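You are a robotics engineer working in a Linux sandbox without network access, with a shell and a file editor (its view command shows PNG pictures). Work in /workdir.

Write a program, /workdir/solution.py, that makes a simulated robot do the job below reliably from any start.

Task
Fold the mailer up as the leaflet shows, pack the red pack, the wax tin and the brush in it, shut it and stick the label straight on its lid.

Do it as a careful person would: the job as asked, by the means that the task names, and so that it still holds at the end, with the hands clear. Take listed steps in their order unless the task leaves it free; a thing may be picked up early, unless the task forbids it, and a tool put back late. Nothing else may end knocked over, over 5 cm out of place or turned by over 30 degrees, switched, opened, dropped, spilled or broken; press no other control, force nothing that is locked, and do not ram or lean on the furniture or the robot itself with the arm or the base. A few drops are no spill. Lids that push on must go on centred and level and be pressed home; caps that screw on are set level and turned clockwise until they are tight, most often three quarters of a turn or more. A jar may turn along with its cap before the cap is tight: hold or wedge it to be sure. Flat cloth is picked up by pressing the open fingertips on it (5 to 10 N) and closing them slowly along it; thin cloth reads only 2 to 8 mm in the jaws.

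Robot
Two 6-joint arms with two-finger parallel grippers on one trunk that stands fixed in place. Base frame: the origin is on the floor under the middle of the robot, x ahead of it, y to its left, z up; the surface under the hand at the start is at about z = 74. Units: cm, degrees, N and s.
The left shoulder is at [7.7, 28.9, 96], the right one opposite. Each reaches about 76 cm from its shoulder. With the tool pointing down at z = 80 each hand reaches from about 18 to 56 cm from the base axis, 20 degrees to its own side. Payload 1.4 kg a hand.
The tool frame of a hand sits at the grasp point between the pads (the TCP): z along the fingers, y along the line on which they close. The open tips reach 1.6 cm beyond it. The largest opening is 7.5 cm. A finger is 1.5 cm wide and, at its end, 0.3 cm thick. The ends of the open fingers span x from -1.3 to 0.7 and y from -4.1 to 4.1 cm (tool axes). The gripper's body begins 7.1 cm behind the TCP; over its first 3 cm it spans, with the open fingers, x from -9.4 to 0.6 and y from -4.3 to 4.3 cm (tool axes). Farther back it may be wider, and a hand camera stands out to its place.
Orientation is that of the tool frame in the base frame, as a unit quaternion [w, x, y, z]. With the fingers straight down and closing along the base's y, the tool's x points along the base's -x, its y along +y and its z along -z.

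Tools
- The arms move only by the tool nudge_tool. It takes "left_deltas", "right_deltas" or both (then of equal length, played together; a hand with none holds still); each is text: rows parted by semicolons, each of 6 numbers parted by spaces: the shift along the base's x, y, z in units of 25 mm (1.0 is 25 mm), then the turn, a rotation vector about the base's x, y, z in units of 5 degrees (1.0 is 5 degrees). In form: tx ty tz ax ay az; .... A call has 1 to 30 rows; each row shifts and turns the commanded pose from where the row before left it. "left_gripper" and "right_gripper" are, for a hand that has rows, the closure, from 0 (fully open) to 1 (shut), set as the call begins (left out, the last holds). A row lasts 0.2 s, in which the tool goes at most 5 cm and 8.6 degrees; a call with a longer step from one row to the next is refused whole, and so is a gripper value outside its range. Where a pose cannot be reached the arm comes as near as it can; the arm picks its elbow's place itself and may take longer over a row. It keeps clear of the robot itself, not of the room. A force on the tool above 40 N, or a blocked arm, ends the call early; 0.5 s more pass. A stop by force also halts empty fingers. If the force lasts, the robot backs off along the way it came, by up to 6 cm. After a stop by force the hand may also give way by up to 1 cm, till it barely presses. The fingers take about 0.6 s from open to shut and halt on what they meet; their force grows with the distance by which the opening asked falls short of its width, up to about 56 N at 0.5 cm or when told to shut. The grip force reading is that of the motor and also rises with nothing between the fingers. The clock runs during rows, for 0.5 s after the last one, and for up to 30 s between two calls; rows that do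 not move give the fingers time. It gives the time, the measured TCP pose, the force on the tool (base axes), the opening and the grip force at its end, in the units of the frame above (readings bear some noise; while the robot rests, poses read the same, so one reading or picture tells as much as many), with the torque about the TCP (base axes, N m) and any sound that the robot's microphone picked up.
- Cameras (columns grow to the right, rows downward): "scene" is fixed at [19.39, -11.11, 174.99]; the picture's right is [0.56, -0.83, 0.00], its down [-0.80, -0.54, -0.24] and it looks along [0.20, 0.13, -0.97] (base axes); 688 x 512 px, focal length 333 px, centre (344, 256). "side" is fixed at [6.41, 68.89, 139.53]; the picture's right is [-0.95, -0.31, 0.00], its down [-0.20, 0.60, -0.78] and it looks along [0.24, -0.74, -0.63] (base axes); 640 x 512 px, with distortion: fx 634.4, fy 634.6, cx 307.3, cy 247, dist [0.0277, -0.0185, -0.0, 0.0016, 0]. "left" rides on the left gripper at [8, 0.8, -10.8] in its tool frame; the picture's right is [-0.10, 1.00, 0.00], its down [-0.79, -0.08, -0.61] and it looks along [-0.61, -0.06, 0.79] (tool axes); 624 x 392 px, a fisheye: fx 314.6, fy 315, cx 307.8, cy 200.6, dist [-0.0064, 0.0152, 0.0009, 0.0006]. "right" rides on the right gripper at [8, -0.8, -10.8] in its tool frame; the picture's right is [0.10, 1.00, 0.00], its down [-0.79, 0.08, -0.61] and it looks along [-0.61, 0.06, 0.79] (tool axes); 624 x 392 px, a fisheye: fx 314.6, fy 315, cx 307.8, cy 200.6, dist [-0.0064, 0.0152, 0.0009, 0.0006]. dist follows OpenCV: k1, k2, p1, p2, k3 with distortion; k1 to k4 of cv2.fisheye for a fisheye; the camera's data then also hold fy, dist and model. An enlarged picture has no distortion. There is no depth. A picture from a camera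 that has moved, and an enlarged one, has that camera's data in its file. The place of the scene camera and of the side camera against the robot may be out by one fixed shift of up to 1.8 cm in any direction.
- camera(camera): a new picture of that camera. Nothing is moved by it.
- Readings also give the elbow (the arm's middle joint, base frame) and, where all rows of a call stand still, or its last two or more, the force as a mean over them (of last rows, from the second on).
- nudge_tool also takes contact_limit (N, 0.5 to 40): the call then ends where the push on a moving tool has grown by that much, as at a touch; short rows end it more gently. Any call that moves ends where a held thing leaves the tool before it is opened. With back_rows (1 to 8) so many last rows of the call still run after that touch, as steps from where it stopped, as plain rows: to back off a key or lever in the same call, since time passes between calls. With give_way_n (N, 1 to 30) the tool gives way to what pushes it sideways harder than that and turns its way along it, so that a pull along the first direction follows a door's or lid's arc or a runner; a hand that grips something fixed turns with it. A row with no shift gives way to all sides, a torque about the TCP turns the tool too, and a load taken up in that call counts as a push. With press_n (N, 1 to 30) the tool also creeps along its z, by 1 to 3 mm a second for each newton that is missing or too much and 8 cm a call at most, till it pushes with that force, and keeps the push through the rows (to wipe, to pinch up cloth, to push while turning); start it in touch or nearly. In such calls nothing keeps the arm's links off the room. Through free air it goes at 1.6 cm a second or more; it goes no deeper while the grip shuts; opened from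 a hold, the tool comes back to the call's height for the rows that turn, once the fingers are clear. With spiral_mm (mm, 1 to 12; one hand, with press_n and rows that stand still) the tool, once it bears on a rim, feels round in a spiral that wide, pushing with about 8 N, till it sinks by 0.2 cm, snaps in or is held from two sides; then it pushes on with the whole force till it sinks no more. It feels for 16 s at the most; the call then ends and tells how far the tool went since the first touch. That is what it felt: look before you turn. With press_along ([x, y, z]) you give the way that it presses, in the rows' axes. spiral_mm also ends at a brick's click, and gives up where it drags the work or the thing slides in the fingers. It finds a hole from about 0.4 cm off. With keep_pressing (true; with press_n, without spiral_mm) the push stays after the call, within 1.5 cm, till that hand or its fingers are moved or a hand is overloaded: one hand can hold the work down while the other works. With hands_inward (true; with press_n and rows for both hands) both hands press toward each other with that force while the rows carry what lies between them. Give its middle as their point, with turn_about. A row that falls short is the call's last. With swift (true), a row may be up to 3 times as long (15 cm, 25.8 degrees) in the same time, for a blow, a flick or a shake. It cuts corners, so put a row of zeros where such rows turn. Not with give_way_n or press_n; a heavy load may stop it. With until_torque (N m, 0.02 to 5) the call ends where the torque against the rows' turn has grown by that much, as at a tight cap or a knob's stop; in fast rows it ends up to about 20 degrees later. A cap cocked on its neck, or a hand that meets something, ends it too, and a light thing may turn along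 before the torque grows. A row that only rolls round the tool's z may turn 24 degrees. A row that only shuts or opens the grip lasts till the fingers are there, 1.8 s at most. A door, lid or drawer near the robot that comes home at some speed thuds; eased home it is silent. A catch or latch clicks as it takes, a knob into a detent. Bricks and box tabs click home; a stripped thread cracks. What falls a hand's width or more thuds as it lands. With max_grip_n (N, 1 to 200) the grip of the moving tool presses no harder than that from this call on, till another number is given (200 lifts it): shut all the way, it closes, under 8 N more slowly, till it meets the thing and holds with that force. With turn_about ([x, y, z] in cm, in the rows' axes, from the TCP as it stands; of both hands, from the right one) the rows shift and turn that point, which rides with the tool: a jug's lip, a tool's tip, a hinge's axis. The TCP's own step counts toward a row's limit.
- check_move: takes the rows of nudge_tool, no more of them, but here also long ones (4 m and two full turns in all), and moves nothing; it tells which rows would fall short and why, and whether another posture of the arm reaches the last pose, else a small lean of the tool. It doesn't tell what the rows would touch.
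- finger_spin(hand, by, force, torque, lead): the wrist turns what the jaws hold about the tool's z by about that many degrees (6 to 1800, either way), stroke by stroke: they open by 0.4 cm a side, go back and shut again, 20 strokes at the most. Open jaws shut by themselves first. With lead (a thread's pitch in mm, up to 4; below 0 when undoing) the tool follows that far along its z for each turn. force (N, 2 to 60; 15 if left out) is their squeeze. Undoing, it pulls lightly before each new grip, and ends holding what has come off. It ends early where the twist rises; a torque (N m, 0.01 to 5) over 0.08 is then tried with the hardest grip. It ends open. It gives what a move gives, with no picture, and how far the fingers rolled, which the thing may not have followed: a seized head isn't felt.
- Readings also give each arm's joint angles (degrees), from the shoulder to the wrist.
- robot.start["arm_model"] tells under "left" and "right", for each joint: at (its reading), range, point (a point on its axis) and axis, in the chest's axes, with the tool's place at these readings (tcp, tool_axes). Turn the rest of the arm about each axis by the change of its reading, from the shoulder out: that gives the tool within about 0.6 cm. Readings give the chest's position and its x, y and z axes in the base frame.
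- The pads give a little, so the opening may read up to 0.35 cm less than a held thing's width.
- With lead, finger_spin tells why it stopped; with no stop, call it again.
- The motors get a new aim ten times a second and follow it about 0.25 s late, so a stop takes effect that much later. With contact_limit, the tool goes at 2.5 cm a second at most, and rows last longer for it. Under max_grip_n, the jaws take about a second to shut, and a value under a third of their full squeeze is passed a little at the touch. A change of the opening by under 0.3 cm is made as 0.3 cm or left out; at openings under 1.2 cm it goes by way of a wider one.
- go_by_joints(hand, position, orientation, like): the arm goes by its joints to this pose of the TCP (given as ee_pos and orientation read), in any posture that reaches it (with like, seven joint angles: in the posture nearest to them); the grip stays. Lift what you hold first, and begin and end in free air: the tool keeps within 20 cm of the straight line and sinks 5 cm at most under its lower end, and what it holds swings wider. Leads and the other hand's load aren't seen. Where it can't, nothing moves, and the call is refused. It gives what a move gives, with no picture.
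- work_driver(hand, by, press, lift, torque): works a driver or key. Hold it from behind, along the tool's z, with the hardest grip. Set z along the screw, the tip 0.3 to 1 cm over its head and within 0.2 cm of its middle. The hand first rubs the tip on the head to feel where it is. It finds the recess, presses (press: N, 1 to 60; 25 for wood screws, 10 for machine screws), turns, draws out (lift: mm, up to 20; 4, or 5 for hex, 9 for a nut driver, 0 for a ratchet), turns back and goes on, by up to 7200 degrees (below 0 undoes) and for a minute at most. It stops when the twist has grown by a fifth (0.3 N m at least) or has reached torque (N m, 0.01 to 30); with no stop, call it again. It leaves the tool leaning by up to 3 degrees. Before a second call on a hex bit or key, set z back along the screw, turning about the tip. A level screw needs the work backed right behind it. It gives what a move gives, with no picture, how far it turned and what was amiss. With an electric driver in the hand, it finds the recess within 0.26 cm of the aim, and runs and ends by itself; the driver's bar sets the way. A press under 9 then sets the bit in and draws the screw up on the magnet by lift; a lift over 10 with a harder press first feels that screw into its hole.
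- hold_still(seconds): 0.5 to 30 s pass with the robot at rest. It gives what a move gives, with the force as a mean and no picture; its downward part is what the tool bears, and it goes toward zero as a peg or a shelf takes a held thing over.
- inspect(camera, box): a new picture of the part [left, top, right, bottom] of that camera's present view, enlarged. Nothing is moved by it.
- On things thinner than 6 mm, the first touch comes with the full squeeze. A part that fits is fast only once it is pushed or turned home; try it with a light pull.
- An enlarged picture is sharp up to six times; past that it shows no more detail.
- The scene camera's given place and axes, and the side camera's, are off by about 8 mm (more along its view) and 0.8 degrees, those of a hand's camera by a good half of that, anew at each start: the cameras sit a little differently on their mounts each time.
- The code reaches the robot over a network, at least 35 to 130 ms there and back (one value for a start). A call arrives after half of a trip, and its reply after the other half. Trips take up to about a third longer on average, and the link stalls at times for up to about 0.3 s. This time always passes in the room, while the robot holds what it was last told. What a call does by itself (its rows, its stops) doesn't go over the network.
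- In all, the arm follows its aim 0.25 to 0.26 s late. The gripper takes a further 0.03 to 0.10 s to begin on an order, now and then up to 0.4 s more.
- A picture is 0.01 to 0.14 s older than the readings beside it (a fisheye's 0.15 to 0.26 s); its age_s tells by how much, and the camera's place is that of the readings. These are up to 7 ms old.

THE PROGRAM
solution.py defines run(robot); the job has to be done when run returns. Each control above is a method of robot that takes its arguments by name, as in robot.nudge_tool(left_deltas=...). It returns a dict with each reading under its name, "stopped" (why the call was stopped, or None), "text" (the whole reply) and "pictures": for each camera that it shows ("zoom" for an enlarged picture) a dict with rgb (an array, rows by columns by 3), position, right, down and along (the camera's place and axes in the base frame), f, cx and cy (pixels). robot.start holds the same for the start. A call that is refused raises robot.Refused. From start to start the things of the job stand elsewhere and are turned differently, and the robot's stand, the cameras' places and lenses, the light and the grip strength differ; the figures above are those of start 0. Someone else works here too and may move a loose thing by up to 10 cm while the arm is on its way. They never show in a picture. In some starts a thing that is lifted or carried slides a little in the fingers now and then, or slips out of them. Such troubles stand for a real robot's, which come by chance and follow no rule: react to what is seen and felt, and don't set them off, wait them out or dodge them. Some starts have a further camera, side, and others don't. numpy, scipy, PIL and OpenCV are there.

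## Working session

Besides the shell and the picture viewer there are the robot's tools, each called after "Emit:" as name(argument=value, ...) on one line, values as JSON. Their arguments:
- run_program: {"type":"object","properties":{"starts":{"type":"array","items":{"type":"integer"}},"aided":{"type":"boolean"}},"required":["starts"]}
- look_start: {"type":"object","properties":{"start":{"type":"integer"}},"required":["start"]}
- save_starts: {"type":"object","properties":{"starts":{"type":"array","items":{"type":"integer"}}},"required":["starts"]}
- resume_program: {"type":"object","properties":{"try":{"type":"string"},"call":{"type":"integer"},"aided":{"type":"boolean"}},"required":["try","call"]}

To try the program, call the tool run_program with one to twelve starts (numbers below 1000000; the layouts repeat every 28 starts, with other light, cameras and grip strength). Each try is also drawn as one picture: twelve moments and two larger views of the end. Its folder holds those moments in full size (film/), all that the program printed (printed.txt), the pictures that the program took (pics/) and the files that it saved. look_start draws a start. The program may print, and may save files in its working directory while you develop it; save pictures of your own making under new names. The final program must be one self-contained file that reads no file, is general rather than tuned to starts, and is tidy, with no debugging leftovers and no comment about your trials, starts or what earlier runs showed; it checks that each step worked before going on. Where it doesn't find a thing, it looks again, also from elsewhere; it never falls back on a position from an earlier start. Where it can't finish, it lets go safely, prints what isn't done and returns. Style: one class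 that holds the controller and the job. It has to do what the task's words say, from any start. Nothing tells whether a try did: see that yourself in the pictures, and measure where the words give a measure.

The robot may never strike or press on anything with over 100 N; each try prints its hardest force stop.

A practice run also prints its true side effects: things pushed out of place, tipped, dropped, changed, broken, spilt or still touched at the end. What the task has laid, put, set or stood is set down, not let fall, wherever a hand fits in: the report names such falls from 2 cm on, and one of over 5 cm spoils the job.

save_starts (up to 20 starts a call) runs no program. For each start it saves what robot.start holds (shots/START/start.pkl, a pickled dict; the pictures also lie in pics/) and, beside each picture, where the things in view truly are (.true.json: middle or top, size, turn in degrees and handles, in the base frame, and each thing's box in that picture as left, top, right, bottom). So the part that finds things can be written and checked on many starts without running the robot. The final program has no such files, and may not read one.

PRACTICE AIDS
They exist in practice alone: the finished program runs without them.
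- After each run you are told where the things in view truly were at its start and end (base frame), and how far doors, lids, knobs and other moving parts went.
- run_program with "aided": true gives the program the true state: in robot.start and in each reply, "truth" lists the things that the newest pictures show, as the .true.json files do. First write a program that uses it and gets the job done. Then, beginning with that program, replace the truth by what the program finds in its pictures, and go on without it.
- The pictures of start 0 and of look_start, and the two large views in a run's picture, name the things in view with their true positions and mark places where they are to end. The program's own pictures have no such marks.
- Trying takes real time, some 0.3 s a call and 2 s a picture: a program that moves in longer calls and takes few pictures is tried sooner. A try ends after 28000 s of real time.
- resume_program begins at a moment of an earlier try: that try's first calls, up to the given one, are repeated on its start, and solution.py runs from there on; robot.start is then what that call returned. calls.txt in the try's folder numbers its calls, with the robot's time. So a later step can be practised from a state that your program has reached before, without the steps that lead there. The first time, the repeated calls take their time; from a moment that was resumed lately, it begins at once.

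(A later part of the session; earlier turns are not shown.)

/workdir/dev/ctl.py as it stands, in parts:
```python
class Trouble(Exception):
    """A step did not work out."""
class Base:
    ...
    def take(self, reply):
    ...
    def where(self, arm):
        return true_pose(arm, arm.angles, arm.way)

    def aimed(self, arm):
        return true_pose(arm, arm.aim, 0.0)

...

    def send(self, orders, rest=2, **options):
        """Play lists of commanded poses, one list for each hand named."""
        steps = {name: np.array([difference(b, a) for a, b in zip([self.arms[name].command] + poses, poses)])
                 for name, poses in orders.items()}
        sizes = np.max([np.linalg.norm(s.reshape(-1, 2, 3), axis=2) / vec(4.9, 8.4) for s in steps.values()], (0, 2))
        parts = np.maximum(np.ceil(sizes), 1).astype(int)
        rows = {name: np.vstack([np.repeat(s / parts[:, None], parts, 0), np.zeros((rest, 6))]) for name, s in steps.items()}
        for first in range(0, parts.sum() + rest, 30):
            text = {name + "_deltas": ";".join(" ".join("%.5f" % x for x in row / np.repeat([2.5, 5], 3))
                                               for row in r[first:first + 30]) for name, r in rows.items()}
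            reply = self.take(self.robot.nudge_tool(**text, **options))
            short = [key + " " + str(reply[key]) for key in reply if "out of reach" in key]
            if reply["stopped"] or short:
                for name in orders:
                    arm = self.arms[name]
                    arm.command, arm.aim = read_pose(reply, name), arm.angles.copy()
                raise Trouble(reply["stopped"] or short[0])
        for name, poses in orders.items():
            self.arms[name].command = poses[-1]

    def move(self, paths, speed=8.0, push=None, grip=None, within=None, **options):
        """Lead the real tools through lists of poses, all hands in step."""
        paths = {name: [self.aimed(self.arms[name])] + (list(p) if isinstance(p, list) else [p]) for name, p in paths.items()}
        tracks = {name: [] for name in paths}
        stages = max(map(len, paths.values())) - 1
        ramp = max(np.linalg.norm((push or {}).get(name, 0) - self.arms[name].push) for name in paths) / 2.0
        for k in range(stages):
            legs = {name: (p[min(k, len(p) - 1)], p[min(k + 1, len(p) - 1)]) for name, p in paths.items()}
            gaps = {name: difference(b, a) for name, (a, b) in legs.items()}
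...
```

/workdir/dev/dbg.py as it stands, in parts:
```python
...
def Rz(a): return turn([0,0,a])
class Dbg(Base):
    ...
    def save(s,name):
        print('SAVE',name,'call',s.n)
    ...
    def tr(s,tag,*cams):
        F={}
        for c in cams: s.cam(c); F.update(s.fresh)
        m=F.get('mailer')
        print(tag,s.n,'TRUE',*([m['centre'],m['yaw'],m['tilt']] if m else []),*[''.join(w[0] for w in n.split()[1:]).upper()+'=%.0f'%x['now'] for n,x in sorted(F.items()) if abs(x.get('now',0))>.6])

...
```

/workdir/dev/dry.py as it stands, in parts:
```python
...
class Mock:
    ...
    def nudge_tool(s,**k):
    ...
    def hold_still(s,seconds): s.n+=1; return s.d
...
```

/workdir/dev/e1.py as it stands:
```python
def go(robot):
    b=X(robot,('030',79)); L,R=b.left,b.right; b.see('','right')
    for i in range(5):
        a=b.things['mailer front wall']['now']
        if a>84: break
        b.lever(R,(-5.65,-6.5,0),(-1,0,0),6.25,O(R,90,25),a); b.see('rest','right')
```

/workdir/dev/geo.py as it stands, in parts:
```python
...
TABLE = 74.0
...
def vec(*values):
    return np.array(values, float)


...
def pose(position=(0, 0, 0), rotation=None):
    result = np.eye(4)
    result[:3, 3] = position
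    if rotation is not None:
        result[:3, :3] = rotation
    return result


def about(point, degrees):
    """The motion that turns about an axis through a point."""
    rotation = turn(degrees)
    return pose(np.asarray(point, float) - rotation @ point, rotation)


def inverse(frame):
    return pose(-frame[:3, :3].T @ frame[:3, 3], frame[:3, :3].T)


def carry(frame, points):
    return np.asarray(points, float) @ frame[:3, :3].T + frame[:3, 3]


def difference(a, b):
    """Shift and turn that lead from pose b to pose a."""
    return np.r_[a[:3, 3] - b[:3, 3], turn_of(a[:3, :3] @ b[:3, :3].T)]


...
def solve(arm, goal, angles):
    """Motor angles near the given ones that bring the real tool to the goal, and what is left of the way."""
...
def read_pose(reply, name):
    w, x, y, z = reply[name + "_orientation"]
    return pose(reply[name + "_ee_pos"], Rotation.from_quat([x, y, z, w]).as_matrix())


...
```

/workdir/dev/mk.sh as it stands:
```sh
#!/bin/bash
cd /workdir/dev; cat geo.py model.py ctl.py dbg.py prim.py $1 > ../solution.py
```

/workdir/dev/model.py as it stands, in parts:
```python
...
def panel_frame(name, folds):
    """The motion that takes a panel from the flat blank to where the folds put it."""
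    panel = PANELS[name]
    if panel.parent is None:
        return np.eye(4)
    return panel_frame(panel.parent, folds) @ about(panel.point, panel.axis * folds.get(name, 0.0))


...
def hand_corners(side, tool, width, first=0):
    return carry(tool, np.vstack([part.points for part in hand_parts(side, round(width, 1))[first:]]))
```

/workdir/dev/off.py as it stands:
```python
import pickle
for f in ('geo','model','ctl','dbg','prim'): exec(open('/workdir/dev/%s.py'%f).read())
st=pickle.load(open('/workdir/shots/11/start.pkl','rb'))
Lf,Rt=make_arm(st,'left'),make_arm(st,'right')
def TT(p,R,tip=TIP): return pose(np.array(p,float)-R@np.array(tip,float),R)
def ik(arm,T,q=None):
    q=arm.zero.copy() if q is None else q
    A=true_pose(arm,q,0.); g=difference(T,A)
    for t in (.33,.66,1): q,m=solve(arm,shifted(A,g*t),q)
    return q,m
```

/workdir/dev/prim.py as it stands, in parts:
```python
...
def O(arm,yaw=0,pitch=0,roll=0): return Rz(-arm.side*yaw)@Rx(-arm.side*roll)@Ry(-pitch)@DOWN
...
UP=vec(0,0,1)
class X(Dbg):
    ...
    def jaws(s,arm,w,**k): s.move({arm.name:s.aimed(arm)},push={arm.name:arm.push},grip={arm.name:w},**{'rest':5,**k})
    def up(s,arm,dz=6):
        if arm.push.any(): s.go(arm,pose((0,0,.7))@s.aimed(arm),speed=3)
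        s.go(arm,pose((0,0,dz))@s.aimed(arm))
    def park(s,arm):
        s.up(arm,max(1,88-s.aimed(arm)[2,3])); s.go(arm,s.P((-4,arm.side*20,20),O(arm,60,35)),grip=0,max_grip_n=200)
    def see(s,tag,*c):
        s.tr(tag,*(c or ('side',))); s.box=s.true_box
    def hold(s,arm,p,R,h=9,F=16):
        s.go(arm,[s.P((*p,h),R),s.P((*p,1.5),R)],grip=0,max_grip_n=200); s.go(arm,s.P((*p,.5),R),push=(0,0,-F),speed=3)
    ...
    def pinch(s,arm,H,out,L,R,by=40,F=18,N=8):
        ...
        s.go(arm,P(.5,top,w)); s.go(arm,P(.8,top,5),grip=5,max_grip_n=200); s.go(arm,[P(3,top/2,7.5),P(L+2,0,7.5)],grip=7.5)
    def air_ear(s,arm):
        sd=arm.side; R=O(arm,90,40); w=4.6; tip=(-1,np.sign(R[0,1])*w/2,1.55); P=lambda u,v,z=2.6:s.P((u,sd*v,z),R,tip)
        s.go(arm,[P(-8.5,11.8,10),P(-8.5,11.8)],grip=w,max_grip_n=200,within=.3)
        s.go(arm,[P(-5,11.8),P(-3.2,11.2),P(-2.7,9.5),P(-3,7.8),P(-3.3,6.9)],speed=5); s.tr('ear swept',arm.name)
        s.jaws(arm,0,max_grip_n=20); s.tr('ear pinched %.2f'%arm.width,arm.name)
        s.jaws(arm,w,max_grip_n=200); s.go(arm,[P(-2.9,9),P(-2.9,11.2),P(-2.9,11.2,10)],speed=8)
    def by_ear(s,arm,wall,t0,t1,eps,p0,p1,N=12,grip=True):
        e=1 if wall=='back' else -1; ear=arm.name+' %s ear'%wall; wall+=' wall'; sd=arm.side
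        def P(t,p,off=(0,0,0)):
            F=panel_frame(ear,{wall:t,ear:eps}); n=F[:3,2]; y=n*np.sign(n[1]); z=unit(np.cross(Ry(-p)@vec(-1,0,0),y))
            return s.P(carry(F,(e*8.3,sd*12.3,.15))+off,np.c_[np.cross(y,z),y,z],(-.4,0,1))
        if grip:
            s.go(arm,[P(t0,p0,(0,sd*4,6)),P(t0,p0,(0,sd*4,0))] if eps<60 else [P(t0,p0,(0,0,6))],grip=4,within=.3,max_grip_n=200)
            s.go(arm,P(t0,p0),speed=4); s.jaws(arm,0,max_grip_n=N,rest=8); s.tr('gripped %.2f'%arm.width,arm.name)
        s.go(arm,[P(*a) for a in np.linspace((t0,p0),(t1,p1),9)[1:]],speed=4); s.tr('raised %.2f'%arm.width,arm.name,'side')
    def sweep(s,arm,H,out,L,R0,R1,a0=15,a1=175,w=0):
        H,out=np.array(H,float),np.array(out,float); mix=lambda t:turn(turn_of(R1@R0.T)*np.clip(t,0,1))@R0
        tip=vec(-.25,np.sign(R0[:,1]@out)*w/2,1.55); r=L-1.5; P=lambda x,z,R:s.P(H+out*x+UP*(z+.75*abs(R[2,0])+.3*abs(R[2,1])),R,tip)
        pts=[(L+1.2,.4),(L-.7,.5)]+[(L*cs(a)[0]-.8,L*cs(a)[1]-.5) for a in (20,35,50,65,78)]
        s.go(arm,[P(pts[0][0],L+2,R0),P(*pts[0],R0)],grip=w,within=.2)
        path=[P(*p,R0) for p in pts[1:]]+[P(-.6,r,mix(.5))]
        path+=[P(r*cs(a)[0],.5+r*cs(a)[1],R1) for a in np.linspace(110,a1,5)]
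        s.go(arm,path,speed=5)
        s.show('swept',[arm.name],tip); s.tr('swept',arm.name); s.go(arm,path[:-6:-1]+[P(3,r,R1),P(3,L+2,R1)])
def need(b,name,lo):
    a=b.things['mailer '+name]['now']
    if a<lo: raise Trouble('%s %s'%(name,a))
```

```bash
cd /workdir/dev; python3 - <<'EOF'
s=open('ctl.py').read()
a=s.index('    def send('); b=s.index('    def move(')
s=s[:a]+'''    def send(self, orders, rest=2, **options):
        """Play lists of commanded poses, one list for each hand named."""
        arms = [self.arms[name] for name in orders]
        ahead = list(zip(*(poses + poses[-1:] * rest for poses in orders.values())))
        while ahead:
            rows, done, last = [], [], [arm.command for arm in arms]
            for index, poses in enumerate(ahead):
                steps = np.array([difference(*pair) for pair in zip(poses, last)])
                parts = int(max(1, np.ceil(np.linalg.norm(steps.reshape(-1, 2, 3), axis=2) / vec(4.9, 8.4)).max()))
                if len(rows) + parts > 30:
                    break
                rows, done, last = rows + [steps / parts / np.repeat([2.5, 5], 3)] * parts, done + [index] * parts, poses
            text = {arm.name + "_deltas": ";".join(" ".join("%.5f" % x for x in row[i]) for row in rows) for i, arm in enumerate(arms)}
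            reply = self.take(self.robot.nudge_tool(**text, **options))
            short = [key + " " + str(reply[key]) for key in reply if "out of reach" in key]
            for arm, commanded in zip(arms, last):
                arm.command = read_pose(reply, arm.name) if reply["stopped"] or short else commanded
            if "left the tool" in (reply["stopped"] or ""):
                row = re.search(r"row (\\d+)", reply["stopped"])
                ahead = ahead[done[int(row[1]) - 1 if row else -1]:]
            elif reply["stopped"] or short:
                for arm in arms:
                    arm.aim, arm.push, arm.trim = arm.angles.copy(), np.zeros(3), np.zeros(6)
                raise Trouble(reply["stopped"] or short[0])
            else:
                ahead = ahead[done[-1] + 1:]

'''+s[b:]
open('ctl.py','w').write(s)
EOF
sed -i '1s/^/import re\n/' geo.py; sed -i "s/('030',79)/('036',95)/" e1.py; ./mk.sh e1.py
```

```text
(no output)
```

Emit:
resume_program(try="036_start11", call=95, aided=true)

```text
start 11: the program ran to its end; ended at 286 s after 81 calls; force stops 0; side effects: none; picture: runs/037_start11/film.png
truly, at the start (base frame, cm): mailer middle [40.7, 4.3, 74.1], turned -89.0 degrees; red pack middle [36.5, -25.7, 74.8], turned -16.0 degrees; mailer inside top [41.1, 4.3, 74.3], turned -89.0 degrees; wax tin middle [55.3, -17.1, 74.8], turned 142.0 degrees; brush middle [45.2, -26.0, 74.9], turned 73.0 degrees; label middle [39.4, 39.2, 81.5], turned -87.0 degrees; mailer right inner wall middle [40.9, -15.6, 74.1], turned to 0.0 degrees (shut 90.0, open 0.0); mailer left front ear middle [31.9, 16.2, 74.1], turned to -0.0 degrees (shut 90.0, open 0.0); mailer front wall middle [31.9, 4.2, 74.1], turned to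 0.0 degrees (shut 90.0, open 0.0); mailer right wall top middle [40.8, -12.2, 74.1], turned to 0.0 degrees (shut 90.0, open 0.0); mailer right outer wall middle [40.8, -8.7, 74.1], turned to -0.0 degrees (shut 90.0, open 0.0); mailer right front ear middle [32.1, -7.8, 74.1], turned to -0.0 degrees (shut 90.0, open 0.0); mailer left outer wall middle [40.5, 17.3, 74.1], turned to -0.0 degrees (shut 90.0, open 0.0); mailer left wall top middle [40.5, 20.8, 74.1], turned to 0.0 degrees (shut 90.0, open 0.0); mailer left inner wall middle [40.5, 24.2, 74.1], turned to 0.0 degrees (shut 90.0, open 0.0); mailer right back ear middle [49.5, -7.6, 74.1], turned to 0.0 degrees (shut 90.0, open 0.0)
truly, at the end (base frame, cm): mailer middle [50.7, 6.0, 74.2], turned -93.0 degrees; red pack middle [36.5, -25.7, 74.8], turned -16.0 degrees; mailer inside top [51.1, 6.0, 74.3], turned -93.0 degrees; wax tin middle [57.2, -17.1, 74.8], turned 139.0 degrees; brush middle [45.2, -26.0, 74.9], turned 73.0 degrees; label middle [39.4, 39.2, 81.5], turned -87.0 degrees; mailer right front ear middle [43.9, -5.7, 77.1], turned to -1.4 degrees (shut 90.0, open 0.0); mailer front wall middle [44.5, 6.3, 77.2], turned to 79.6 degrees (shut 90.0, open 0.0); mailer right outer wall middle [50.1, -7.0, 74.2], turned to 0.0 degrees (shut 90.0, open 0.0); mailer right wall top middle [49.9, -10.5, 74.2], turned to -0.0 degrees (shut 90.0, open 0.0); mailer right back ear middle [58.9, -4.3, 76.6], turned to 80.5 degrees (shut 90.0, open 0.0); mailer right inner wall middle [49.8, -13.9, 74.2], turned to -0.0 degrees (shut 90.0, open 0.0); mailer back wall middle [59.5, 5.6, 74.2], turned to 0.0 degrees (shut 90.0, open 0.0); mailer left front ear middle [45.0, 18.3, 77.1], turned to -1.4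 degrees (shut 90.0, open 0.0); mailer left outer wall middle [51.3, 19.0, 74.2], turned to -0.0 degrees (shut 90.0, open 0.0); label feeder middle [43.4, 39.3, 77.7], turned -87.0 degrees
truly, parts that move: mailer right inner wall turns from 90 (shut) to 0 (open) degrees: 0 at the start, 0 to 0 on the way, -0 at the end; mailer left front ear turns from 90 (shut) to 0 (open) degrees: -0 at the start, -2.1 to -0 on the way, -1.4 at the end; mailer front wall turns from 90 (shut) to 0 (open) degrees: 0 at the start, 0 to 135.6 on the way, 79.6 at the end; mailer right wall top turns from 90 (shut) to 0 (open) degrees: 0 at the start, 0 to 0 on the way, -0 at the end; mailer right outer wall turns from 90 (shut) to 0 (open) degrees: -0 at the start, -0 to 0.2 on the way, 0 at the end; mailer right front ear turns from 90 (shut) to 0 (open) degrees: -0 at the start, -2.1 to 0.3 on the way, -1.4 at the end; mailer left outer wall turns from 90 (shut) to 0 (open) degrees: -0 at the start, -0 to -0 on the way, -0 at the end; mailer left wall top turns from 90 (shut) to 0 (open) degrees: 0 at the start, 0 to 0 on the way, 0 at the end
 96 TRUE [41.0, 4.9, 74.2] -91.0 0 FW=27 RBE=81
lever 41 w 6.5 5.0 4.5 4.5 2.9 1.5 109 TRUE [41.0, 4.9, 74.1] -91.0 0 FW=118 LBE=80 RBE=81
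rest 113 TRUE [41.8, 5.1, 74.2] -94.0 0 FW=65 RBE=80
lever 38 w 6.2 4.9 3.6 2.7 1.6 0.3 126 TRUE [42.7, 5.2, 74.1] -95.0 0 FW=134 LBE=80 RBE=80
rest 130 TRUE [45.0, 5.1, 74.2] -96.0 0 FW=75 RBE=80
lever 29 w 6.2 4.9 4.8 4.2 3.3 2.5 142 TRUE [44.9, 5.1, 74.1] -96.0 0 FW=136 LBE=80 LFE=-2 RBE=80 RFE=-2
rest 146 TRUE [47.0, 5.4, 74.2] -94.0 0 FW=78 LFE=-1 RBE=80 RFE=-1
lever 23 w 6.2 5.5 5.3 4.8 3.6 2.6 158 TRUE [47.0, 5.4, 74.1] -94.0 0 FW=136 LBE=80 LFE=-2 RBE=80 RFE=-2
rest 162 TRUE [48.1, 5.8, 74.2] -94.0 0 FW=79 LBE=80 LFE=-1 RBE=80 RFE=-1
lever 20 w 6.2 5.2 5.2 4.8 3.5 2.7 172 TRUE [48.1, 5.8, 74.1] -94.0 0 FW=135 LBE=80 LFE=-2 RBE=80 RFE=-2
rest 176 TRUE [50.7, 6.0, 74.2] -93.0 0 FW=80 LFE=-1 RBE=80 RFE=-1
```

```bash
cd /workdir/dev; cat > k1.py <<'EOF'
from off import *
def top(arm,H,ax,R,r):
    q,m=ik(arm,TT(np.array(H)+UP*r,R))
    for a in range(5,80,3):
        T=about(np.array(H,float),np.array(ax)*a)@TT(np.array(H)+UP*r,R); q,m=solve(arm,T,q)
        if m>.1: return '%dk'%(a-3)
        if hand_corners(arm.side,T,.3,2)[:,2].min()<74.8: return '%dt'%(a-3)
print('front')
for x in (33,36,39):
  for y in (-3,4,10):
    print(x,y,[top(Rt,(x-5.65,y-5,74.15),(0,1,0),O(Rt,90,p),4) for p in (10,20,30,40)])
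for name,du,dv in (('ear',8,-9.5),('chain',0,-16.8)):
 print(name)
 for x in (27,31,35,39):
  for y in (-3,4,10):
    print(x,y,[top(Rt,(x+du,y+dv,74.15),(-1,0,0),O(Rt,0,p),3) for p in (0,10,20,30,40)])
EOF
python3 k1.py; python3 - <<'EOF'
s=open('prim.py').read()
s=s.replace("    def air_ear(","""    def slide(s,arm,x,y,yaw,at=(2,0),h=9):
        R=O(arm,30,0); s.go(arm,[s.P((*at,h),R,(-.25,0,1.55)),s.P((*at,1.2),R)],grip=7.5,max_grip_n=200); s.go(arm,s.P((*at,.2),R),push=-UP*8,speed=3)
        s.box=pose((x,y,TABLE),Rz(yaw)); s.go(arm,s.P((*at,.2),R),push=-UP*8,speed=5); s.up(arm,h)
    def grip_fold(s,arm,H,out,R,r=4,by=60,hold=8):
        H,out=np.array(H,float),np.array(out,float); ax=np.cross(out,UP)
        P=lambda t,z=r,x=0:s.box@about(H,ax*t)@inverse(s.box)@s.P(H+UP*z+out*x,R)
        s.go(arm,[P(0,8.5,1),P(0,r,1)],grip=6,max_grip_n=200,within=.25); s.go(arm,P(0),grip=0,max_grip_n=25,rest=5)
        q=arm.aim
        for top in range(20,by+1,2):
            q,m=solve(arm,P(top+3),q)
            if m>.1: break
        path=[P(t) for t in np.linspace(0,top,6)]
        s.go(arm,path,speed=5,push=-UP*3); s.robot.hold_still(seconds=hold); s.tr('grip_fold %d w%.2f'%(top,arm.width),arm.name)
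        s.go(arm,path[::-1],speed=8); s.jaws(arm,4,max_grip_n=200); s.go(arm,P(0,8.5))
    def air_ear(""")
open('prim.py','w').write(s)
EOF
cat > e1.py <<'EOF'
def go(robot):
    b=X(robot,('037',113)); L,R=b.left,b.right; b.see('','right')
    b.slide(R,35,6,0); b.see('slid','right')
    b.grip_fold(R,(-5.65,-5,.15),(-1,0,0),O(R,90,35)); b.see('rest','right'); need(b,'front wall',70)
    b.hold(L,(0,3),O(L,70,35,0),10)
    b.air_ear(R); b.see('ear','right'); b.save('rear')
    b.up(L,9); b.go(L,b.P((-8,10,12),O(L,90,40))); b.hold(R,(0,-3),O(R,70,35,0),10)
    b.air_ear(L); b.see('ear','left','side'); b.save('lear')
EOF
./mk.sh e1.py
```

```text
front
33 -3 ['44k', '47k', '53k', '56t']
33 4 ['38k', '47k', '53k', '56t']
33 10 ['35k', '44k', '53k', '56t']
36 -3 ['38k', '44k', '47k', '53k']
36 4 ['35k', '41k', '47k', '56k']
36 10 ['29k', '38k', '47k', '56k']
39 -3 ['35k', '38k', '44k', '47k']
39 4 ['29k', '35k', '41k', '50k']
39 10 ['23k', '32k', '41k', '50k']
ear
27 -3 ['41k', '47k', '56k', '59t', '56t']
27 4 ['29k', '35k', '44k', '50k', '56k']
27 10 ['20k', '26k', '32k', '38k', '44k']
31 -3 ['35k', '44k', '53k', '59t', '56t']
31 4 ['23k', '32k', '41k', '47k', '56k']
31 10 ['14k', '20k', '29k', '35k', '44k']
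35 -3 ['29k', '41k', '50k', '59t', '56t']
35 4 ['17k', '26k', '35k', '47k', '56k']
35 10 ['5k', '14k', '23k', '32k', '41k']
39 -3 ['20k', '32k', '47k', '59k', '56t']
39 4 ['5k', '20k', '29k', '41k', '56k']
39 10 ['2k', '8k', '17k', '26k', '38k']
chain
27 -3 ['59k', '62t', '59t', '59t', '56t']
27 4 ['47k', '53k', '56k', '59t', '56t']
27 10 ['38k', '44k', '47k', '53k', '56k']
31 -3 ['56k', '62k', '59t', '59t', '56t']
31 4 ['44k', '50k', '56k', '59t', '56t']
31 10 ['35k', '41k', '47k', '53k', '56t']
35 -3 ['53k', '59k', '59t', '59t', '56t']
35 4 ['41k', '47k', '56k', '59t', '56t']
35 10 ['32k', '38k', '44k', '53k', '56t']
39 -3 ['47k', '56k', '59t', '59t', '56t']
39 4 ['35k', '44k', '53k', '59t', '56t']
39 10 ['26k', '35k', '44k', '50k', '56t']
```

Emit:
resume_program(try="037_start11", call=113, aided=true)

```text
start 11: the program ran to its end; ended at 198 s after 1 calls; force stops 0; side effects: none; picture: runs/038_start11/film.png
truly, at the start (base frame, cm): mailer middle [40.7, 4.3, 74.1], turned -89.0 degrees; red pack middle [36.5, -25.7, 74.8], turned -16.0 degrees; mailer inside top [41.1, 4.3, 74.3], turned -89.0 degrees; wax tin middle [55.3, -17.1, 74.8], turned 142.0 degrees; brush middle [45.2, -26.0, 74.9], turned 73.0 degrees; label middle [39.4, 39.2, 81.5], turned -87.0 degrees; mailer right inner wall middle [40.9, -15.6, 74.1], turned to 0.0 degrees (shut 90.0, open 0.0); mailer left front ear middle [31.9, 16.2, 74.1], turned to -0.0 degrees (shut 90.0, open 0.0); mailer front wall middle [31.9, 4.2, 74.1], turned to 0.0 degrees (shut 90.0, open 0.0); mailer right wall top middle [40.8, -12.2, 74.1], turned to 0.0 degrees (shut 90.0, open 0.0); mailer right outer wall middle [40.8, -8.7, 74.1], turned to -0.0 degrees (shut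 90.0, open 0.0); mailer right front ear middle [32.1, -7.8, 74.1], turned to -0.0 degrees (shut 90.0, open 0.0); mailer left outer wall middle [40.5, 17.3, 74.1], turned to -0.0 degrees (shut 90.0, open 0.0); mailer left wall top middle [40.5, 20.8, 74.1], turned to 0.0 degrees (shut 90.0, open 0.0); mailer left inner wall middle [40.5, 24.2, 74.1], turned to 0.0 degrees (shut 90.0, open 0.0); mailer right back ear middle [49.5, -7.6, 74.1], turned to 0.0 degrees (shut 90.0, open 0.0)
truly, at the end (base frame, cm): mailer middle [41.8, 5.1, 74.2], turned -94.0 degrees; red pack middle [36.5, -25.7, 74.8], turned -16.0 degrees; mailer inside top [42.2, 5.1, 74.3], turned -94.0 degrees; wax tin middle [55.3, -17.1, 74.8], turned 142.0 degrees; brush middle [45.2, -26.0, 74.9], turned 73.0 degrees; label middle [39.4, 39.2, 81.5], turned -87.0 degrees; mailer right front ear middle [34.1, -6.4, 76.9], turned to 0.3 degrees (shut 90.0, open 0.0); mailer front wall middle [34.9, 5.6, 77.0], turned to 64.6 degrees (shut 90.0, open 0.0); mailer right outer wall middle [41.0, -7.8, 74.2], turned to 0.0 degrees (shut 90.0, open 0.0); mailer right wall top middle [40.7, -11.3, 74.2], turned to -0.0 degrees (shut 90.0, open 0.0); mailer right inner wall middle [40.5, -14.7, 74.2], turned to -0.0 degrees (shut 90.0, open 0.0); mailer right back ear middle [49.8, -5.3, 76.6], turned to 80.5 degrees (shut 90.0, open 0.0); mailer left front ear middle [35.7, 17.6, 76.9], turned to 0.0 degrees (shut 90.0, open 0.0); mailer back wall middle [50.6, 4.6, 74.2], turned to -0.0 degrees (shut 90.0, open 0.0); mailer left inner wall middle [43.2, 25.0, 74.2], turned to -0.0 degrees (shut 90.0, open 0.0); mailer left wall top middle [42.9, 21.6, 74.2], turned to 0.0 degrees (shut 90.0, open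 0.0)
truly, parts that move: mailer right inner wall turns from 90 (shut) to 0 (open) degrees: 0 at the start, 0 to 0 on the way, -0 at the end; mailer left front ear turns from 90 (shut) to 0 (open) degrees: -0 at the start, -0 to -0 on the way, 0 at the end; mailer front wall turns from 90 (shut) to 0 (open) degrees: 0 at the start, 0 to 117.6 on the way, 64.6 at the end; mailer right wall top turns from 90 (shut) to 0 (open) degrees: 0 at the start, 0 to 0 on the way, -0 at the end; mailer right outer wall turns from 90 (shut) to 0 (open) degrees: -0 at the start, -0 to 0.1 on the way, 0 at the end; mailer right front ear turns from 90 (shut) to 0 (open) degrees: -0 at the start, -0 to 0.3 on the way, 0.3 at the end; mailer left outer wall turns from 90 (shut) to 0 (open) degrees: -0 at the start, -0 to -0 on the way, 0 at the end; mailer left wall top turns from 90 (shut) to 0 (open) degrees: 0 at the start, 0 to 0 on the way, 0 at the end
 114 TRUE [41.8, 5.1, 74.2] -94.0 0 FW=65 RBE=80
TROUBLE Trouble('the right arm cannot reach [44.  5. 85.] [41. 79.  8. 86. 88. 16.]') [('go', 519), ('slide', 477), ('go', 460)] b.slide(R,35,6,0); b.see('slid','right')
```

```bash
cd /workdir/dev; sed -i 's/R=O(arm,30,0); s.go(arm,\[s.P((\*at,h),R,(-.25,0,1.55)),s.P((\*at,1.2),R)\]/R=O(arm,40,20); s.go(arm,[s.P((*at,h),R),s.P((*at,1.5),R)]/; s/s.P((\*at,.2),R)/s.P((*at,.45),R)/g' prim.py; ./mk.sh e1.py
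```

```text
(no output)
```

Emit:
resume_program(try="037_start11", call=113, aided=true)

```text
start 11: the program ran to its end; ended at 286 s after 43 calls; force stops 0; side effects: so mailer is still touched; picture: runs/039_start11/film.png
truly, at the start (base frame, cm): mailer middle [40.7, 4.3, 74.1], turned -89.0 degrees; red pack middle [36.5, -25.7, 74.8], turned -16.0 degrees; mailer inside top [41.1, 4.3, 74.3], turned -89.0 degrees; wax tin middle [55.3, -17.1, 74.8], turned 142.0 degrees; brush middle [45.2, -26.0, 74.9], turned 73.0 degrees; label middle [39.4, 39.2, 81.5], turned -87.0 degrees; mailer right inner wall middle [40.9, -15.6, 74.1], turned to 0.0 degrees (shut 90.0, open 0.0); mailer left front ear middle [31.9, 16.2, 74.1], turned to -0.0 degrees (shut 90.0, open 0.0); mailer front wall middle [31.9, 4.2, 74.1], turned to 0.0 degrees (shut 90.0, open 0.0); mailer right wall top middle [40.8, -12.2, 74.1], turned to 0.0 degrees (shut 90.0, open 0.0); mailer right outer wall middle [40.8, -8.7, 74.1], turned to -0.0 degrees (shut 90.0, open 0.0); mailer right front ear middle [32.1, -7.8, 74.1], turned to -0.0 degrees (shut 90.0, open 0.0); mailer left outer wall middle [40.5, 17.3, 74.1], turned to -0.0 degrees (shut 90.0, open 0.0); mailer left wall top middle [40.5, 20.8, 74.1], turned to 0.0 degrees (shut 90.0, open 0.0); mailer left inner wall middle [40.5, 24.2, 74.1], turned to 0.0 degrees (shut 90.0, open 0.0); mailer right back ear middle [49.5, -7.6, 74.1], turned to 0.0 degrees (shut 90.0, open 0.0)
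truly, at the end (base frame, cm): mailer middle [39.6, 6.0, 74.1], turned -93.0 degrees; red pack middle [36.5, -25.7, 74.8], turned -16.0 degrees; mailer inside top [40.0, 6.0, 74.3], turned -93.0 degrees; wax tin middle [55.3, -17.1, 74.8], turned 142.0 degrees; brush middle [45.2, -26.0, 74.9], turned 73.0 degrees; label middle [39.4, 39.2, 81.5], turned -87.0 degrees; mailer front wall middle [33.5, 6.3, 77.2], turned to 80.7 degrees (shut 90.0, open 0.0); mailer left front ear middle [34.1, 18.3, 77.1], turned to 1.1 degrees (shut 90.0, open 0.0); mailer right outer wall middle [39.0, -7.0, 74.2], turned to 0.0 degrees (shut 90.0, open 0.0); mailer right front ear middle [33.0, -5.7, 77.1], turned to 1.2 degrees (shut 90.0, open 0.0); mailer back wall middle [48.5, 5.6, 74.2], turned to 0.0 degrees (shut 90.0, open 0.0); mailer right back ear middle [47.8, -4.3, 76.6], turned to 79.6 degrees (shut 90.0, open 0.0); mailer right wall top middle [38.9, -10.5, 74.2], turned to 0.6 degrees (shut 90.0, open 0.0); mailer left outer wall middle [40.3, 19.0, 74.1], turned to 0.0 degrees (shut 90.0, open 0.0); mailer left wall top middle [40.4, 22.5, 74.2], turned to 0.3 degrees (shut 90.0, open 0.0); mailer left inner wall middle [40.6, 25.9, 74.2], turned to 0.1 degrees (shut 90.0, open 0.0)
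truly, parts that move: mailer right inner wall turns from 90 (shut) to 0 (open) degrees: 0 at the start, 0 to 0 on the way, 0 at the end; mailer left front ear turns from 90 (shut) to 0 (open) degrees: -0 at the start, -2.6 to 10.9 on the way, 1.1 at the end; mailer front wall turns from 90 (shut) to 0 (open) degrees: 0 at the start, 0 to 136.6 on the way, 80.7 at the end; mailer right wall top turns from 90 (shut) to 0 (open) degrees: 0 at the start, 0 to 0.6 on the way, 0.6 at the end; mailer right outer wall turns from 90 (shut) to 0 (open) degrees: -0 at the start, -0.4 to 0.2 on the way, 0 at the end; mailer right front ear turns from 90 (shut) to 0 (open) degrees: -0 at the start, -2.7 to 11.6 on the way, 1.2 at the end; mailer left outer wall turns from 90 (shut) to 0 (open) degrees: -0 at the start, -0.4 to 0.4 on the way, 0 at the end; mailer left wall top turns from 90 (shut) to 0 (open) degrees: 0 at the start, 0 to 0.3 on the way, 0.3 at the end
 114 TRUE [41.8, 5.1, 74.2] -94.0 0 FW=65 RBE=80
slid 120 TRUE [37.6, 5.9, 74.2] -92.0 0 FW=64 LBE=80 RBE=80
grip_fold 52 w0.28 127 TRUE [38.7, 6.0, 74.2] -91.0 0 FW=137 LBE=80 LFE=-3 RBE=80 RFE=-3
rest 131 TRUE [37.5, 6.0, 74.2] -92.0 0 FW=81 LFE=-1 RBE=80 RFE=-1
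ear swept 137 TRUE [38.1, 6.1, 74.2] -89.0 0 FW=102 LBE=80 LFE=-1 RFE=12
ear pinched 0.00 139 TRUE [38.1, 6.1, 74.1] -89.0 0 FW=94 LBE=80 LFE=-1 RFE=4
ear 142 TRUE [38.6, 6.1, 74.1] -86.0 0 FW=81 LBE=80 LFE=-1 RFE=1
SAVE rear call 142
ear swept 150 TRUE [39.2, 6.1, 74.1] -89.0 0 FW=101 LFE=11 RBE=80 RFE=1
ear pinched 0.00 152 TRUE [39.2, 6.1, 74.1] -89.0 0 FW=92 LFE=3 RBE=80 RFE=1
ear 156 TRUE [39.6, 6.0, 74.1] -93.0 0 FW=81 LFE=1 RBE=80 RFE=1
SAVE lear call 156
```

```bash
cd /workdir/dev; python3 - <<'EOF'
s=open('prim.py').read()
s=s.replace("    def air_ear(","""    def hold_front(s,arm,v=4.5,t=-12):
        P=lambda z:s.box@about(vec(-5.65,0,.15),(0,t,0))@inverse(s.box)@s.P((-5.65,arm.side*v,z),O(arm,90,35))
        s.go(arm,P(9),grip=4,max_grip_n=200,within=.25); s.go(arm,P(3.2)); s.jaws(arm,0,max_grip_n=30); s.go(arm,P(3.2),push=-UP*3)
    def let_go(s,arm,w=3.5,h=8):
        s.go(arm,s.where(arm)); s.jaws(arm,w,max_grip_n=200); s.up(arm,h)
    def air_ear(""")
a=s.index('    def by_ear('); b=s.index('    def sweep(')
s=s[:a]+'''    def raise_back(s,arm,t0=0,t1=90,p0=12,p1=50,N=14):
        ear=arm.name+' back ear'
        P=lambda t,p,dz=0:s.P(carry(panel_frame(ear,{'back wall':t,ear:90}),(8.3,arm.side*12,.15))+UP*dz,O(arm,0,p),(-.4,0,.9))
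        s.go(arm,P(t0,p0,7),grip=4,within=.25,max_grip_n=200); s.go(arm,P(t0,p0),speed=6); s.jaws(arm,0,max_grip_n=N,rest=8)
        for A in np.array_split(np.linspace((t0,p0),(t1,p1),10)[1:],3):
            s.go(arm,[P(*a) for a in A],speed=4,push=-UP*3); s.tr('raised %.2f'%arm.width,'side','scene')
'''+s[b:]
open('prim.py','w').write(s)
EOF
cat > e1.py <<'EOF'
def go(robot):
    b=X(robot,('039',131)); L,R=b.left,b.right; b.see('','right')
    b.go(R,b.P((-9,-11,11),O(R,90,40))); b.hold_front(L)
    b.air_ear(R); b.see('ear','right'); b.save('rear'); need(b,'right front ear',60)
    b.let_go(L); b.go(L,b.P((-9,11,12),O(L,90,40))); b.hold_front(R,3.5)
    b.air_ear(L); b.see('ear','left','side'); b.save('lear'); need(b,'left front ear',60)
    b.let_go(R); b.park(L); b.go(R,b.P((-2,-20,12),O(R,0,20))); b.see('','right','side')
    for i in range(3):
        ok=b.pinch(R,(0,-16.8,0),(0,-1,0),6.0,O(R,0,20),by=45); b.see('inner','right')
        if ok: break
    b.save('pinched'); b.park(R); b.go(L,b.P((4,10,12),O(L,0,12))); b.raise_back(L)
EOF
./mk.sh e1.py
```

```text
(no output)
```

Emit:
resume_program(try="039_start11", call=131, aided=true)

```text
start 11: the program ran to its end; ended at 358 s after 70 calls; force stops 0; side effects: so mailer left front ear is still touched; so mailer left back ear is still touched; picture: runs/040_start11/film.png
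truly, at the start (base frame, cm): mailer middle [40.7, 4.3, 74.1], turned -89.0 degrees; red pack middle [36.5, -25.7, 74.8], turned -16.0 degrees; mailer inside top [41.1, 4.3, 74.3], turned -89.0 degrees; wax tin middle [55.3, -17.1, 74.8], turned 142.0 degrees; brush middle [45.2, -26.0, 74.9], turned 73.0 degrees; label middle [39.4, 39.2, 81.5], turned -87.0 degrees; mailer right inner wall middle [40.9, -15.6, 74.1], turned to 0.0 degrees (shut 90.0, open 0.0); mailer left front ear middle [31.9, 16.2, 74.1], turned to -0.0 degrees (shut 90.0, open 0.0); mailer front wall middle [31.9, 4.2, 74.1], turned to 0.0 degrees (shut 90.0, open 0.0); mailer right wall top middle [40.8, -12.2, 74.1], turned to 0.0 degrees (shut 90.0, open 0.0); mailer right outer wall middle [40.8, -8.7, 74.1], turned to -0.0 degrees (shut 90.0, open 0.0); mailer right front ear middle [32.1, -7.8, 74.1], turned to -0.0 degrees (shut 90.0, open 0.0); mailer left outer wall middle [40.5, 17.3, 74.1], turned to -0.0 degrees (shut 90.0, open 0.0); mailer left wall top middle [40.5, 20.8, 74.1], turned to 0.0 degrees (shut 90.0, open 0.0); mailer left inner wall middle [40.5, 24.2, 74.1], turned to 0.0 degrees (shut 90.0, open 0.0); mailer right back ear middle [49.5, -7.6, 74.1], turned to 0.0 degrees (shut 90.0, open 0.0)
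truly, at the end (base frame, cm): mailer middle [34.2, 5.9, 74.1], turned -90.0 degrees; red pack middle [36.5, -25.7, 74.8], turned -16.0 degrees; mailer inside top [34.6, 5.9, 74.3], turned -90.0 degrees; wax tin middle [55.3, -17.1, 74.8], turned 142.0 degrees; brush middle [45.2, -26.0, 74.9], turned 73.0 degrees; label middle [39.4, 39.2, 81.5], turned -87.0 degrees; mailer left back ear middle [42.7, 15.3, 76.9], turned to 90.8 degrees (shut 90.0, open 0.0); mailer left outer wall middle [34.2, 18.9, 74.2], turned to 0.3 degrees (shut 90.0, open 0.0); mailer back wall middle [43.0, 5.9, 74.4], turned to 4.7 degrees (shut 90.0, open 0.0); mailer left lid wing middle [51.7, 16.9, 75.1], turned to 0.4 degrees (shut 90.0, open 0.0); mailer left wall top middle [34.2, 22.4, 74.2], turned to 0.1 degrees (shut 90.0, open 0.0); mailer left front ear middle [29.8, 15.0, 77.8], turned to 100.2 degrees (shut 90.0, open 0.0); mailer left inner wall middle [34.3, 25.8, 74.2], turned to 0.1 degrees (shut 90.0, open 0.0); mailer lid middle [51.6, 5.9, 75.1], turned to -0.6 degrees (shut 90.0, open 0.0); mailer front wall middle [27.4, 5.9, 77.1], turned to 69.1 degrees (shut 90.0, open 0.0); mailer right back ear middle [42.6, -4.1, 76.9], turned to 79.5 degrees (shut 90.0, open 0.0)
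truly, parts that move: mailer right inner wall turns from 90 (shut) to 0 (open) degrees: 0 at the start, 0 to 45.3 on the way, 17.6 at the end; mailer left front ear turns from 90 (shut) to 0 (open) degrees: -0 at the start, -2.6 to 172 on the way, 100.2 at the end; mailer front wall turns from 90 (shut) to 0 (open) degrees: 0 at the start, 0 to 136.6 on the way, 69.1 at the end; mailer right wall top turns from 90 (shut) to 0 (open) degrees: 0 at the start, -0.1 to 0.2 on the way, 0 at the end; mailer right outer wall turns from 90 (shut) to 0 (open) degrees: -0 at the start, -0 to 0.2 on the way, -0 at the end; mailer right front ear turns from 90 (shut) to 0 (open) degrees: -0 at the start, -2.7 to 172 on the way, 93.7 at the end; mailer left outer wall turns from 90 (shut) to 0 (open) degrees: -0 at the start, -0.4 to 0.4 on the way, 0.3 at the end; mailer left wall top turns from 90 (shut) to 0 (open) degrees: 0 at the start, 0 to 0.1 on the way, 0.1 at the end
 132 TRUE [37.5, 6.0, 74.2] -92.0 0 FW=81 LFE=-1 RBE=80 RFE=-1
ear swept 142 TRUE [37.8, 6.4, 74.2] -90.0 0 FW=77 LBE=80 LFE=-1 RBE=80 RFE=118
ear pinched 1.04 144 TRUE [37.9, 6.6, 74.2] -90.0 0 FW=79 LBE=80 LFE=-1 RBE=80 RFE=172
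ear 147 TRUE [37.9, 6.6, 74.2] -90.0 0 FW=78 LBE=80 LFE=-1 RFE=94
SAVE rear call 147
ear swept 159 TRUE [38.8, 6.0, 74.2] -93.0 0 FW=77 LBE=80 LFE=125 RBE=80 RFE=94
ear pinched 0.84 161 TRUE [38.7, 6.0, 74.2] -93.0 0 FW=80 LBE=80 LFE=172 RBE=80 RFE=94
ear 165 TRUE [38.7, 6.0, 74.2] -93.0 0 FW=78 LFE=94 RBE=80 RFE=94
SAVE lear call 165
 173 TRUE [38.7, 6.0, 74.2] -93.0 0 FW=78 LFE=94 RBE=80 RFE=94
pinch zo -0.14 zi 0.07 w6.10 w5.59 181 TRUE [38.6, 5.5, 74.2] -92.0 0 FW=78 LFE=94 RBE=80 RFE=93 RIW=45
inner 186 TRUE [38.9, 5.9, 74.2] -92.0 0 FW=78 LFE=94 RBE=80 RFE=94 RIW=18
SAVE pinched call 186
raised 0.27 195 TRUE [36.6, 6.3, 74.1] -92.0 0 BW=8 FW=78 LBE=91 LFE=94 RBE=80
raised 0.27 198 TRUE [35.2, 6.4, 74.2] -92.0 0 BW=12 FW=78 LBE=91 LFE=94 RBE=80
raised 0.28 201 TRUE [34.2, 5.9, 74.1] -90.0 0 BW=5 FW=69 LBE=91 LFE=100 RBE=80 RIW=18
```

```bash
cd /workdir/dev; python3 - <<'EOF'
s=open('prim.py').read()
a=s.index('    def raise_back('); b=s.index('    def sweep(')
s=s[:a]+'''    def raise_back(s,arm,t0,t1,p1,e0=80,e1=75):
        ear=arm.name+' back ear'; F=lambda t,e:panel_frame(ear,{'back wall':t,ear:e})
        G=inverse(F(t1,90))@inverse(s.box)@s.P(carry(F(t1,90),(8.4,arm.side*11.9,.15)),O(arm,0,p1))
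        P=lambda t,e:s.box@F(t,e)@G
        s.go(arm,P(t0,e0)@pose((0,0,-5)),grip=4,within=.25,max_grip_n=200); s.go(arm,P(t0,e0),speed=6); s.jaws(arm,0)
        s.go(arm,[P(*a) for a in np.linspace((t0,e0),(t1,e1),7)[1:]],speed=4,push=-UP*3); s.tr('raised %.2f'%arm.width,'side','scene')
    def back_off(s,arm,w=3.5,d=5):
        s.go(arm,s.where(arm)); s.jaws(arm,w,max_grip_n=200); s.go(arm,s.aimed(arm)@pose((0,0,-d)))
    def roll_over(s,arm):
        sd=arm.side; cams=('side',arm.name)
        P=lambda v,z,roll,w,k=1,p=30:s.P((0,sd*v,z),O(arm,0,p,roll),(.3,k*sd*w/2,1.55))
        s.go(arm,[P(24.5,8,42,0),P(24.5,.55,42,0)],grip=0,within=.25)
        s.go(arm,[P(21.3,.6,42,0),P(20.5,2.5,42,0),P(19,5,45,0)],speed=5); s.tr('scooped',*cams)
        s.go(arm,[P(16,5,45,0),P(13,5,40,0),P(10.6,5.3,35,0)],speed=5); s.tr('pushed',*cams)
'''+s[b:]
open('prim.py','w').write(s)
EOF
cat > e1.py <<'EOF'
def go(robot):
    b=X(robot,('040',186)); L,R=b.left,b.right; b.see('','right')
    b.park(R); b.go(L,b.P((4,10,12),O(L,0,12))); b.raise_back(L,0,52,52); b.back_off(L); b.see('rest','side','scene')
    b.raise_back(L,b.things['mailer back wall']['now'],92,45); b.see('','right'); b.save('held')
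    b.roll_over(R)
EOF
./mk.sh e1.py
```

```text
(no output)
```

Emit:
resume_program(try="040_start11", call=186, aided=true)

```text
start 11: the program ran to its end; ended at 361 s after 18 calls; force stops 0; side effects: none; picture: runs/041_start11/film.png
truly, at the start (base frame, cm): mailer middle [40.7, 4.3, 74.1], turned -89.0 degrees; red pack middle [36.5, -25.7, 74.8], turned -16.0 degrees; mailer inside top [41.1, 4.3, 74.3], turned -89.0 degrees; wax tin middle [55.3, -17.1, 74.8], turned 142.0 degrees; brush middle [45.2, -26.0, 74.9], turned 73.0 degrees; label middle [39.4, 39.2, 81.5], turned -87.0 degrees; mailer right inner wall middle [40.9, -15.6, 74.1], turned to 0.0 degrees (shut 90.0, open 0.0); mailer left front ear middle [31.9, 16.2, 74.1], turned to -0.0 degrees (shut 90.0, open 0.0); mailer front wall middle [31.9, 4.2, 74.1], turned to 0.0 degrees (shut 90.0, open 0.0); mailer right wall top middle [40.8, -12.2, 74.1], turned to 0.0 degrees (shut 90.0, open 0.0); mailer right outer wall middle [40.8, -8.7, 74.1], turned to -0.0 degrees (shut 90.0, open 0.0); mailer right front ear middle [32.1, -7.8, 74.1], turned to -0.0 degrees (shut 90.0, open 0.0); mailer left outer wall middle [40.5, 17.3, 74.1], turned to -0.0 degrees (shut 90.0, open 0.0); mailer left wall top middle [40.5, 20.8, 74.1], turned to 0.0 degrees (shut 90.0, open 0.0); mailer left inner wall middle [40.5, 24.2, 74.1], turned to 0.0 degrees (shut 90.0, open 0.0); mailer right back ear middle [49.5, -7.6, 74.1], turned to 0.0 degrees (shut 90.0, open 0.0)
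truly, at the end (base frame, cm): mailer middle [38.3, 5.9, 75.6], turned -91.0 degrees; red pack middle [36.5, -25.7, 74.8], turned -16.0 degrees; mailer inside top [38.7, 5.9, 75.7], turned -91.0 degrees; wax tin middle [55.3, -17.1, 74.8], turned 142.0 degrees; brush middle [45.2, -26.0, 74.9], turned 73.0 degrees; label middle [39.4, 39.2, 81.5], turned -87.0 degrees; mailer left front ear middle [35.6, 15.3, 80.0], turned to 92.0 degrees (shut 90.0, open 0.0); mailer left outer wall middle [38.4, 18.9, 75.7], turned to 0.4 degrees (shut 90.0, open 0.0); mailer left wall top middle [38.5, 22.4, 75.7], turned to 0.0 degrees (shut 90.0, open 0.0); mailer left back ear middle [46.8, 15.9, 76.7], turned to 76.0 degrees (shut 90.0, open 0.0); mailer left inner wall middle [38.5, 25.8, 75.7], turned to 0.0 degrees (shut 90.0, open 0.0); mailer front wall middle [33.0, 5.9, 80.2], turned to 78.3 degrees (shut 90.0, open 0.0); mailer back wall middle [46.9, 5.8, 74.2], turned to 15.8 degrees (shut 90.0, open 0.0); mailer left lid wing middle [55.7, 16.7, 74.2], turned to 0.3 degrees (shut 90.0, open 0.0); mailer right front ear middle [35.4, -3.4, 80.0], turned to 93.5 degrees (shut 90.0, open 0.0); mailer right inner wall middle [38.4, -13.9, 76.6], turned to 17.6 degrees (shut 90.0, open 0.0)
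truly, parts that move: mailer right inner wall turns from 90 (shut) to 0 (open) degrees: 0 at the start, 0 to 45.3 on the way, 17.6 at the end; mailer left front ear turns from 90 (shut) to 0 (open) degrees: -0 at the start, -1.3 to 172 on the way, 92 at the end; mailer front wall turns from 90 (shut) to 0 (open) degrees: 0 at the start, 0 to 80.8 on the way, 78.3 at the end; mailer right wall top turns from 90 (shut) to 0 (open) degrees: 0 at the start, -0.1 to 0.2 on the way, 0 at the end; mailer right outer wall turns from 90 (shut) to 0 (open) degrees: -0 at the start, -0 to 0.2 on the way, -0 at the end; mailer right front ear turns from 90 (shut) to 0 (open) degrees: -0 at the start, -1.2 to 172 on the way, 93.5 at the end; mailer left outer wall turns from 90 (shut) to 0 (open) degrees: -0 at the start, -0 to 0.4 on the way, 0.4 at the end; mailer left wall top turns from 90 (shut) to 0 (open) degrees: 0 at the start, 0 to 0.1 on the way, 0 at the end
 187 TRUE [38.9, 5.9, 74.2] -92.0 0 FW=78 LFE=94 RBE=80 RFE=94 RIW=18
raised 0.21 199 TRUE [38.2, 6.2, 74.1] -92.0 0 BW=51 FW=78 LBE=76 LFE=94 RBE=80
rest 204 TRUE [38.3, 5.9, 75.6] -91.0 15 BW=16 FW=78 LBE=76 LFE=92 RFE=94 RIW=18
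TROUBLE Trouble('the left arm cannot reach [48. 17. 82.] [13. 83.  9. 86. 78.  6.]') [('go', 530), ('raise_back', 505), ('go', 460)] b.raise_back(L,b.things['mailer back wall']['now'],92,45); b.see('','right'); b.save('held
```

```bash
cd /workdir/dev; cat > e1.py <<'EOF'
def go(robot):
    b=X(robot,('041',199)); L,R=b.left,b.right; b.see('','right')
    b.go(L,b.box@about(vec(5.65,0,.15),(0,-9,0))@inverse(b.box)@b.aimed(L),push=-UP*3); b.robot.hold_still(seconds=6)
    b.back_off(L); b.see('rest','side','scene')
    b.raise_back(L,b.things['mailer back wall']['now'],92,52); b.see('','right'); b.save('held')
    b.roll_over(R)
EOF
./mk.sh e1.py
```

```text
(no output)
```

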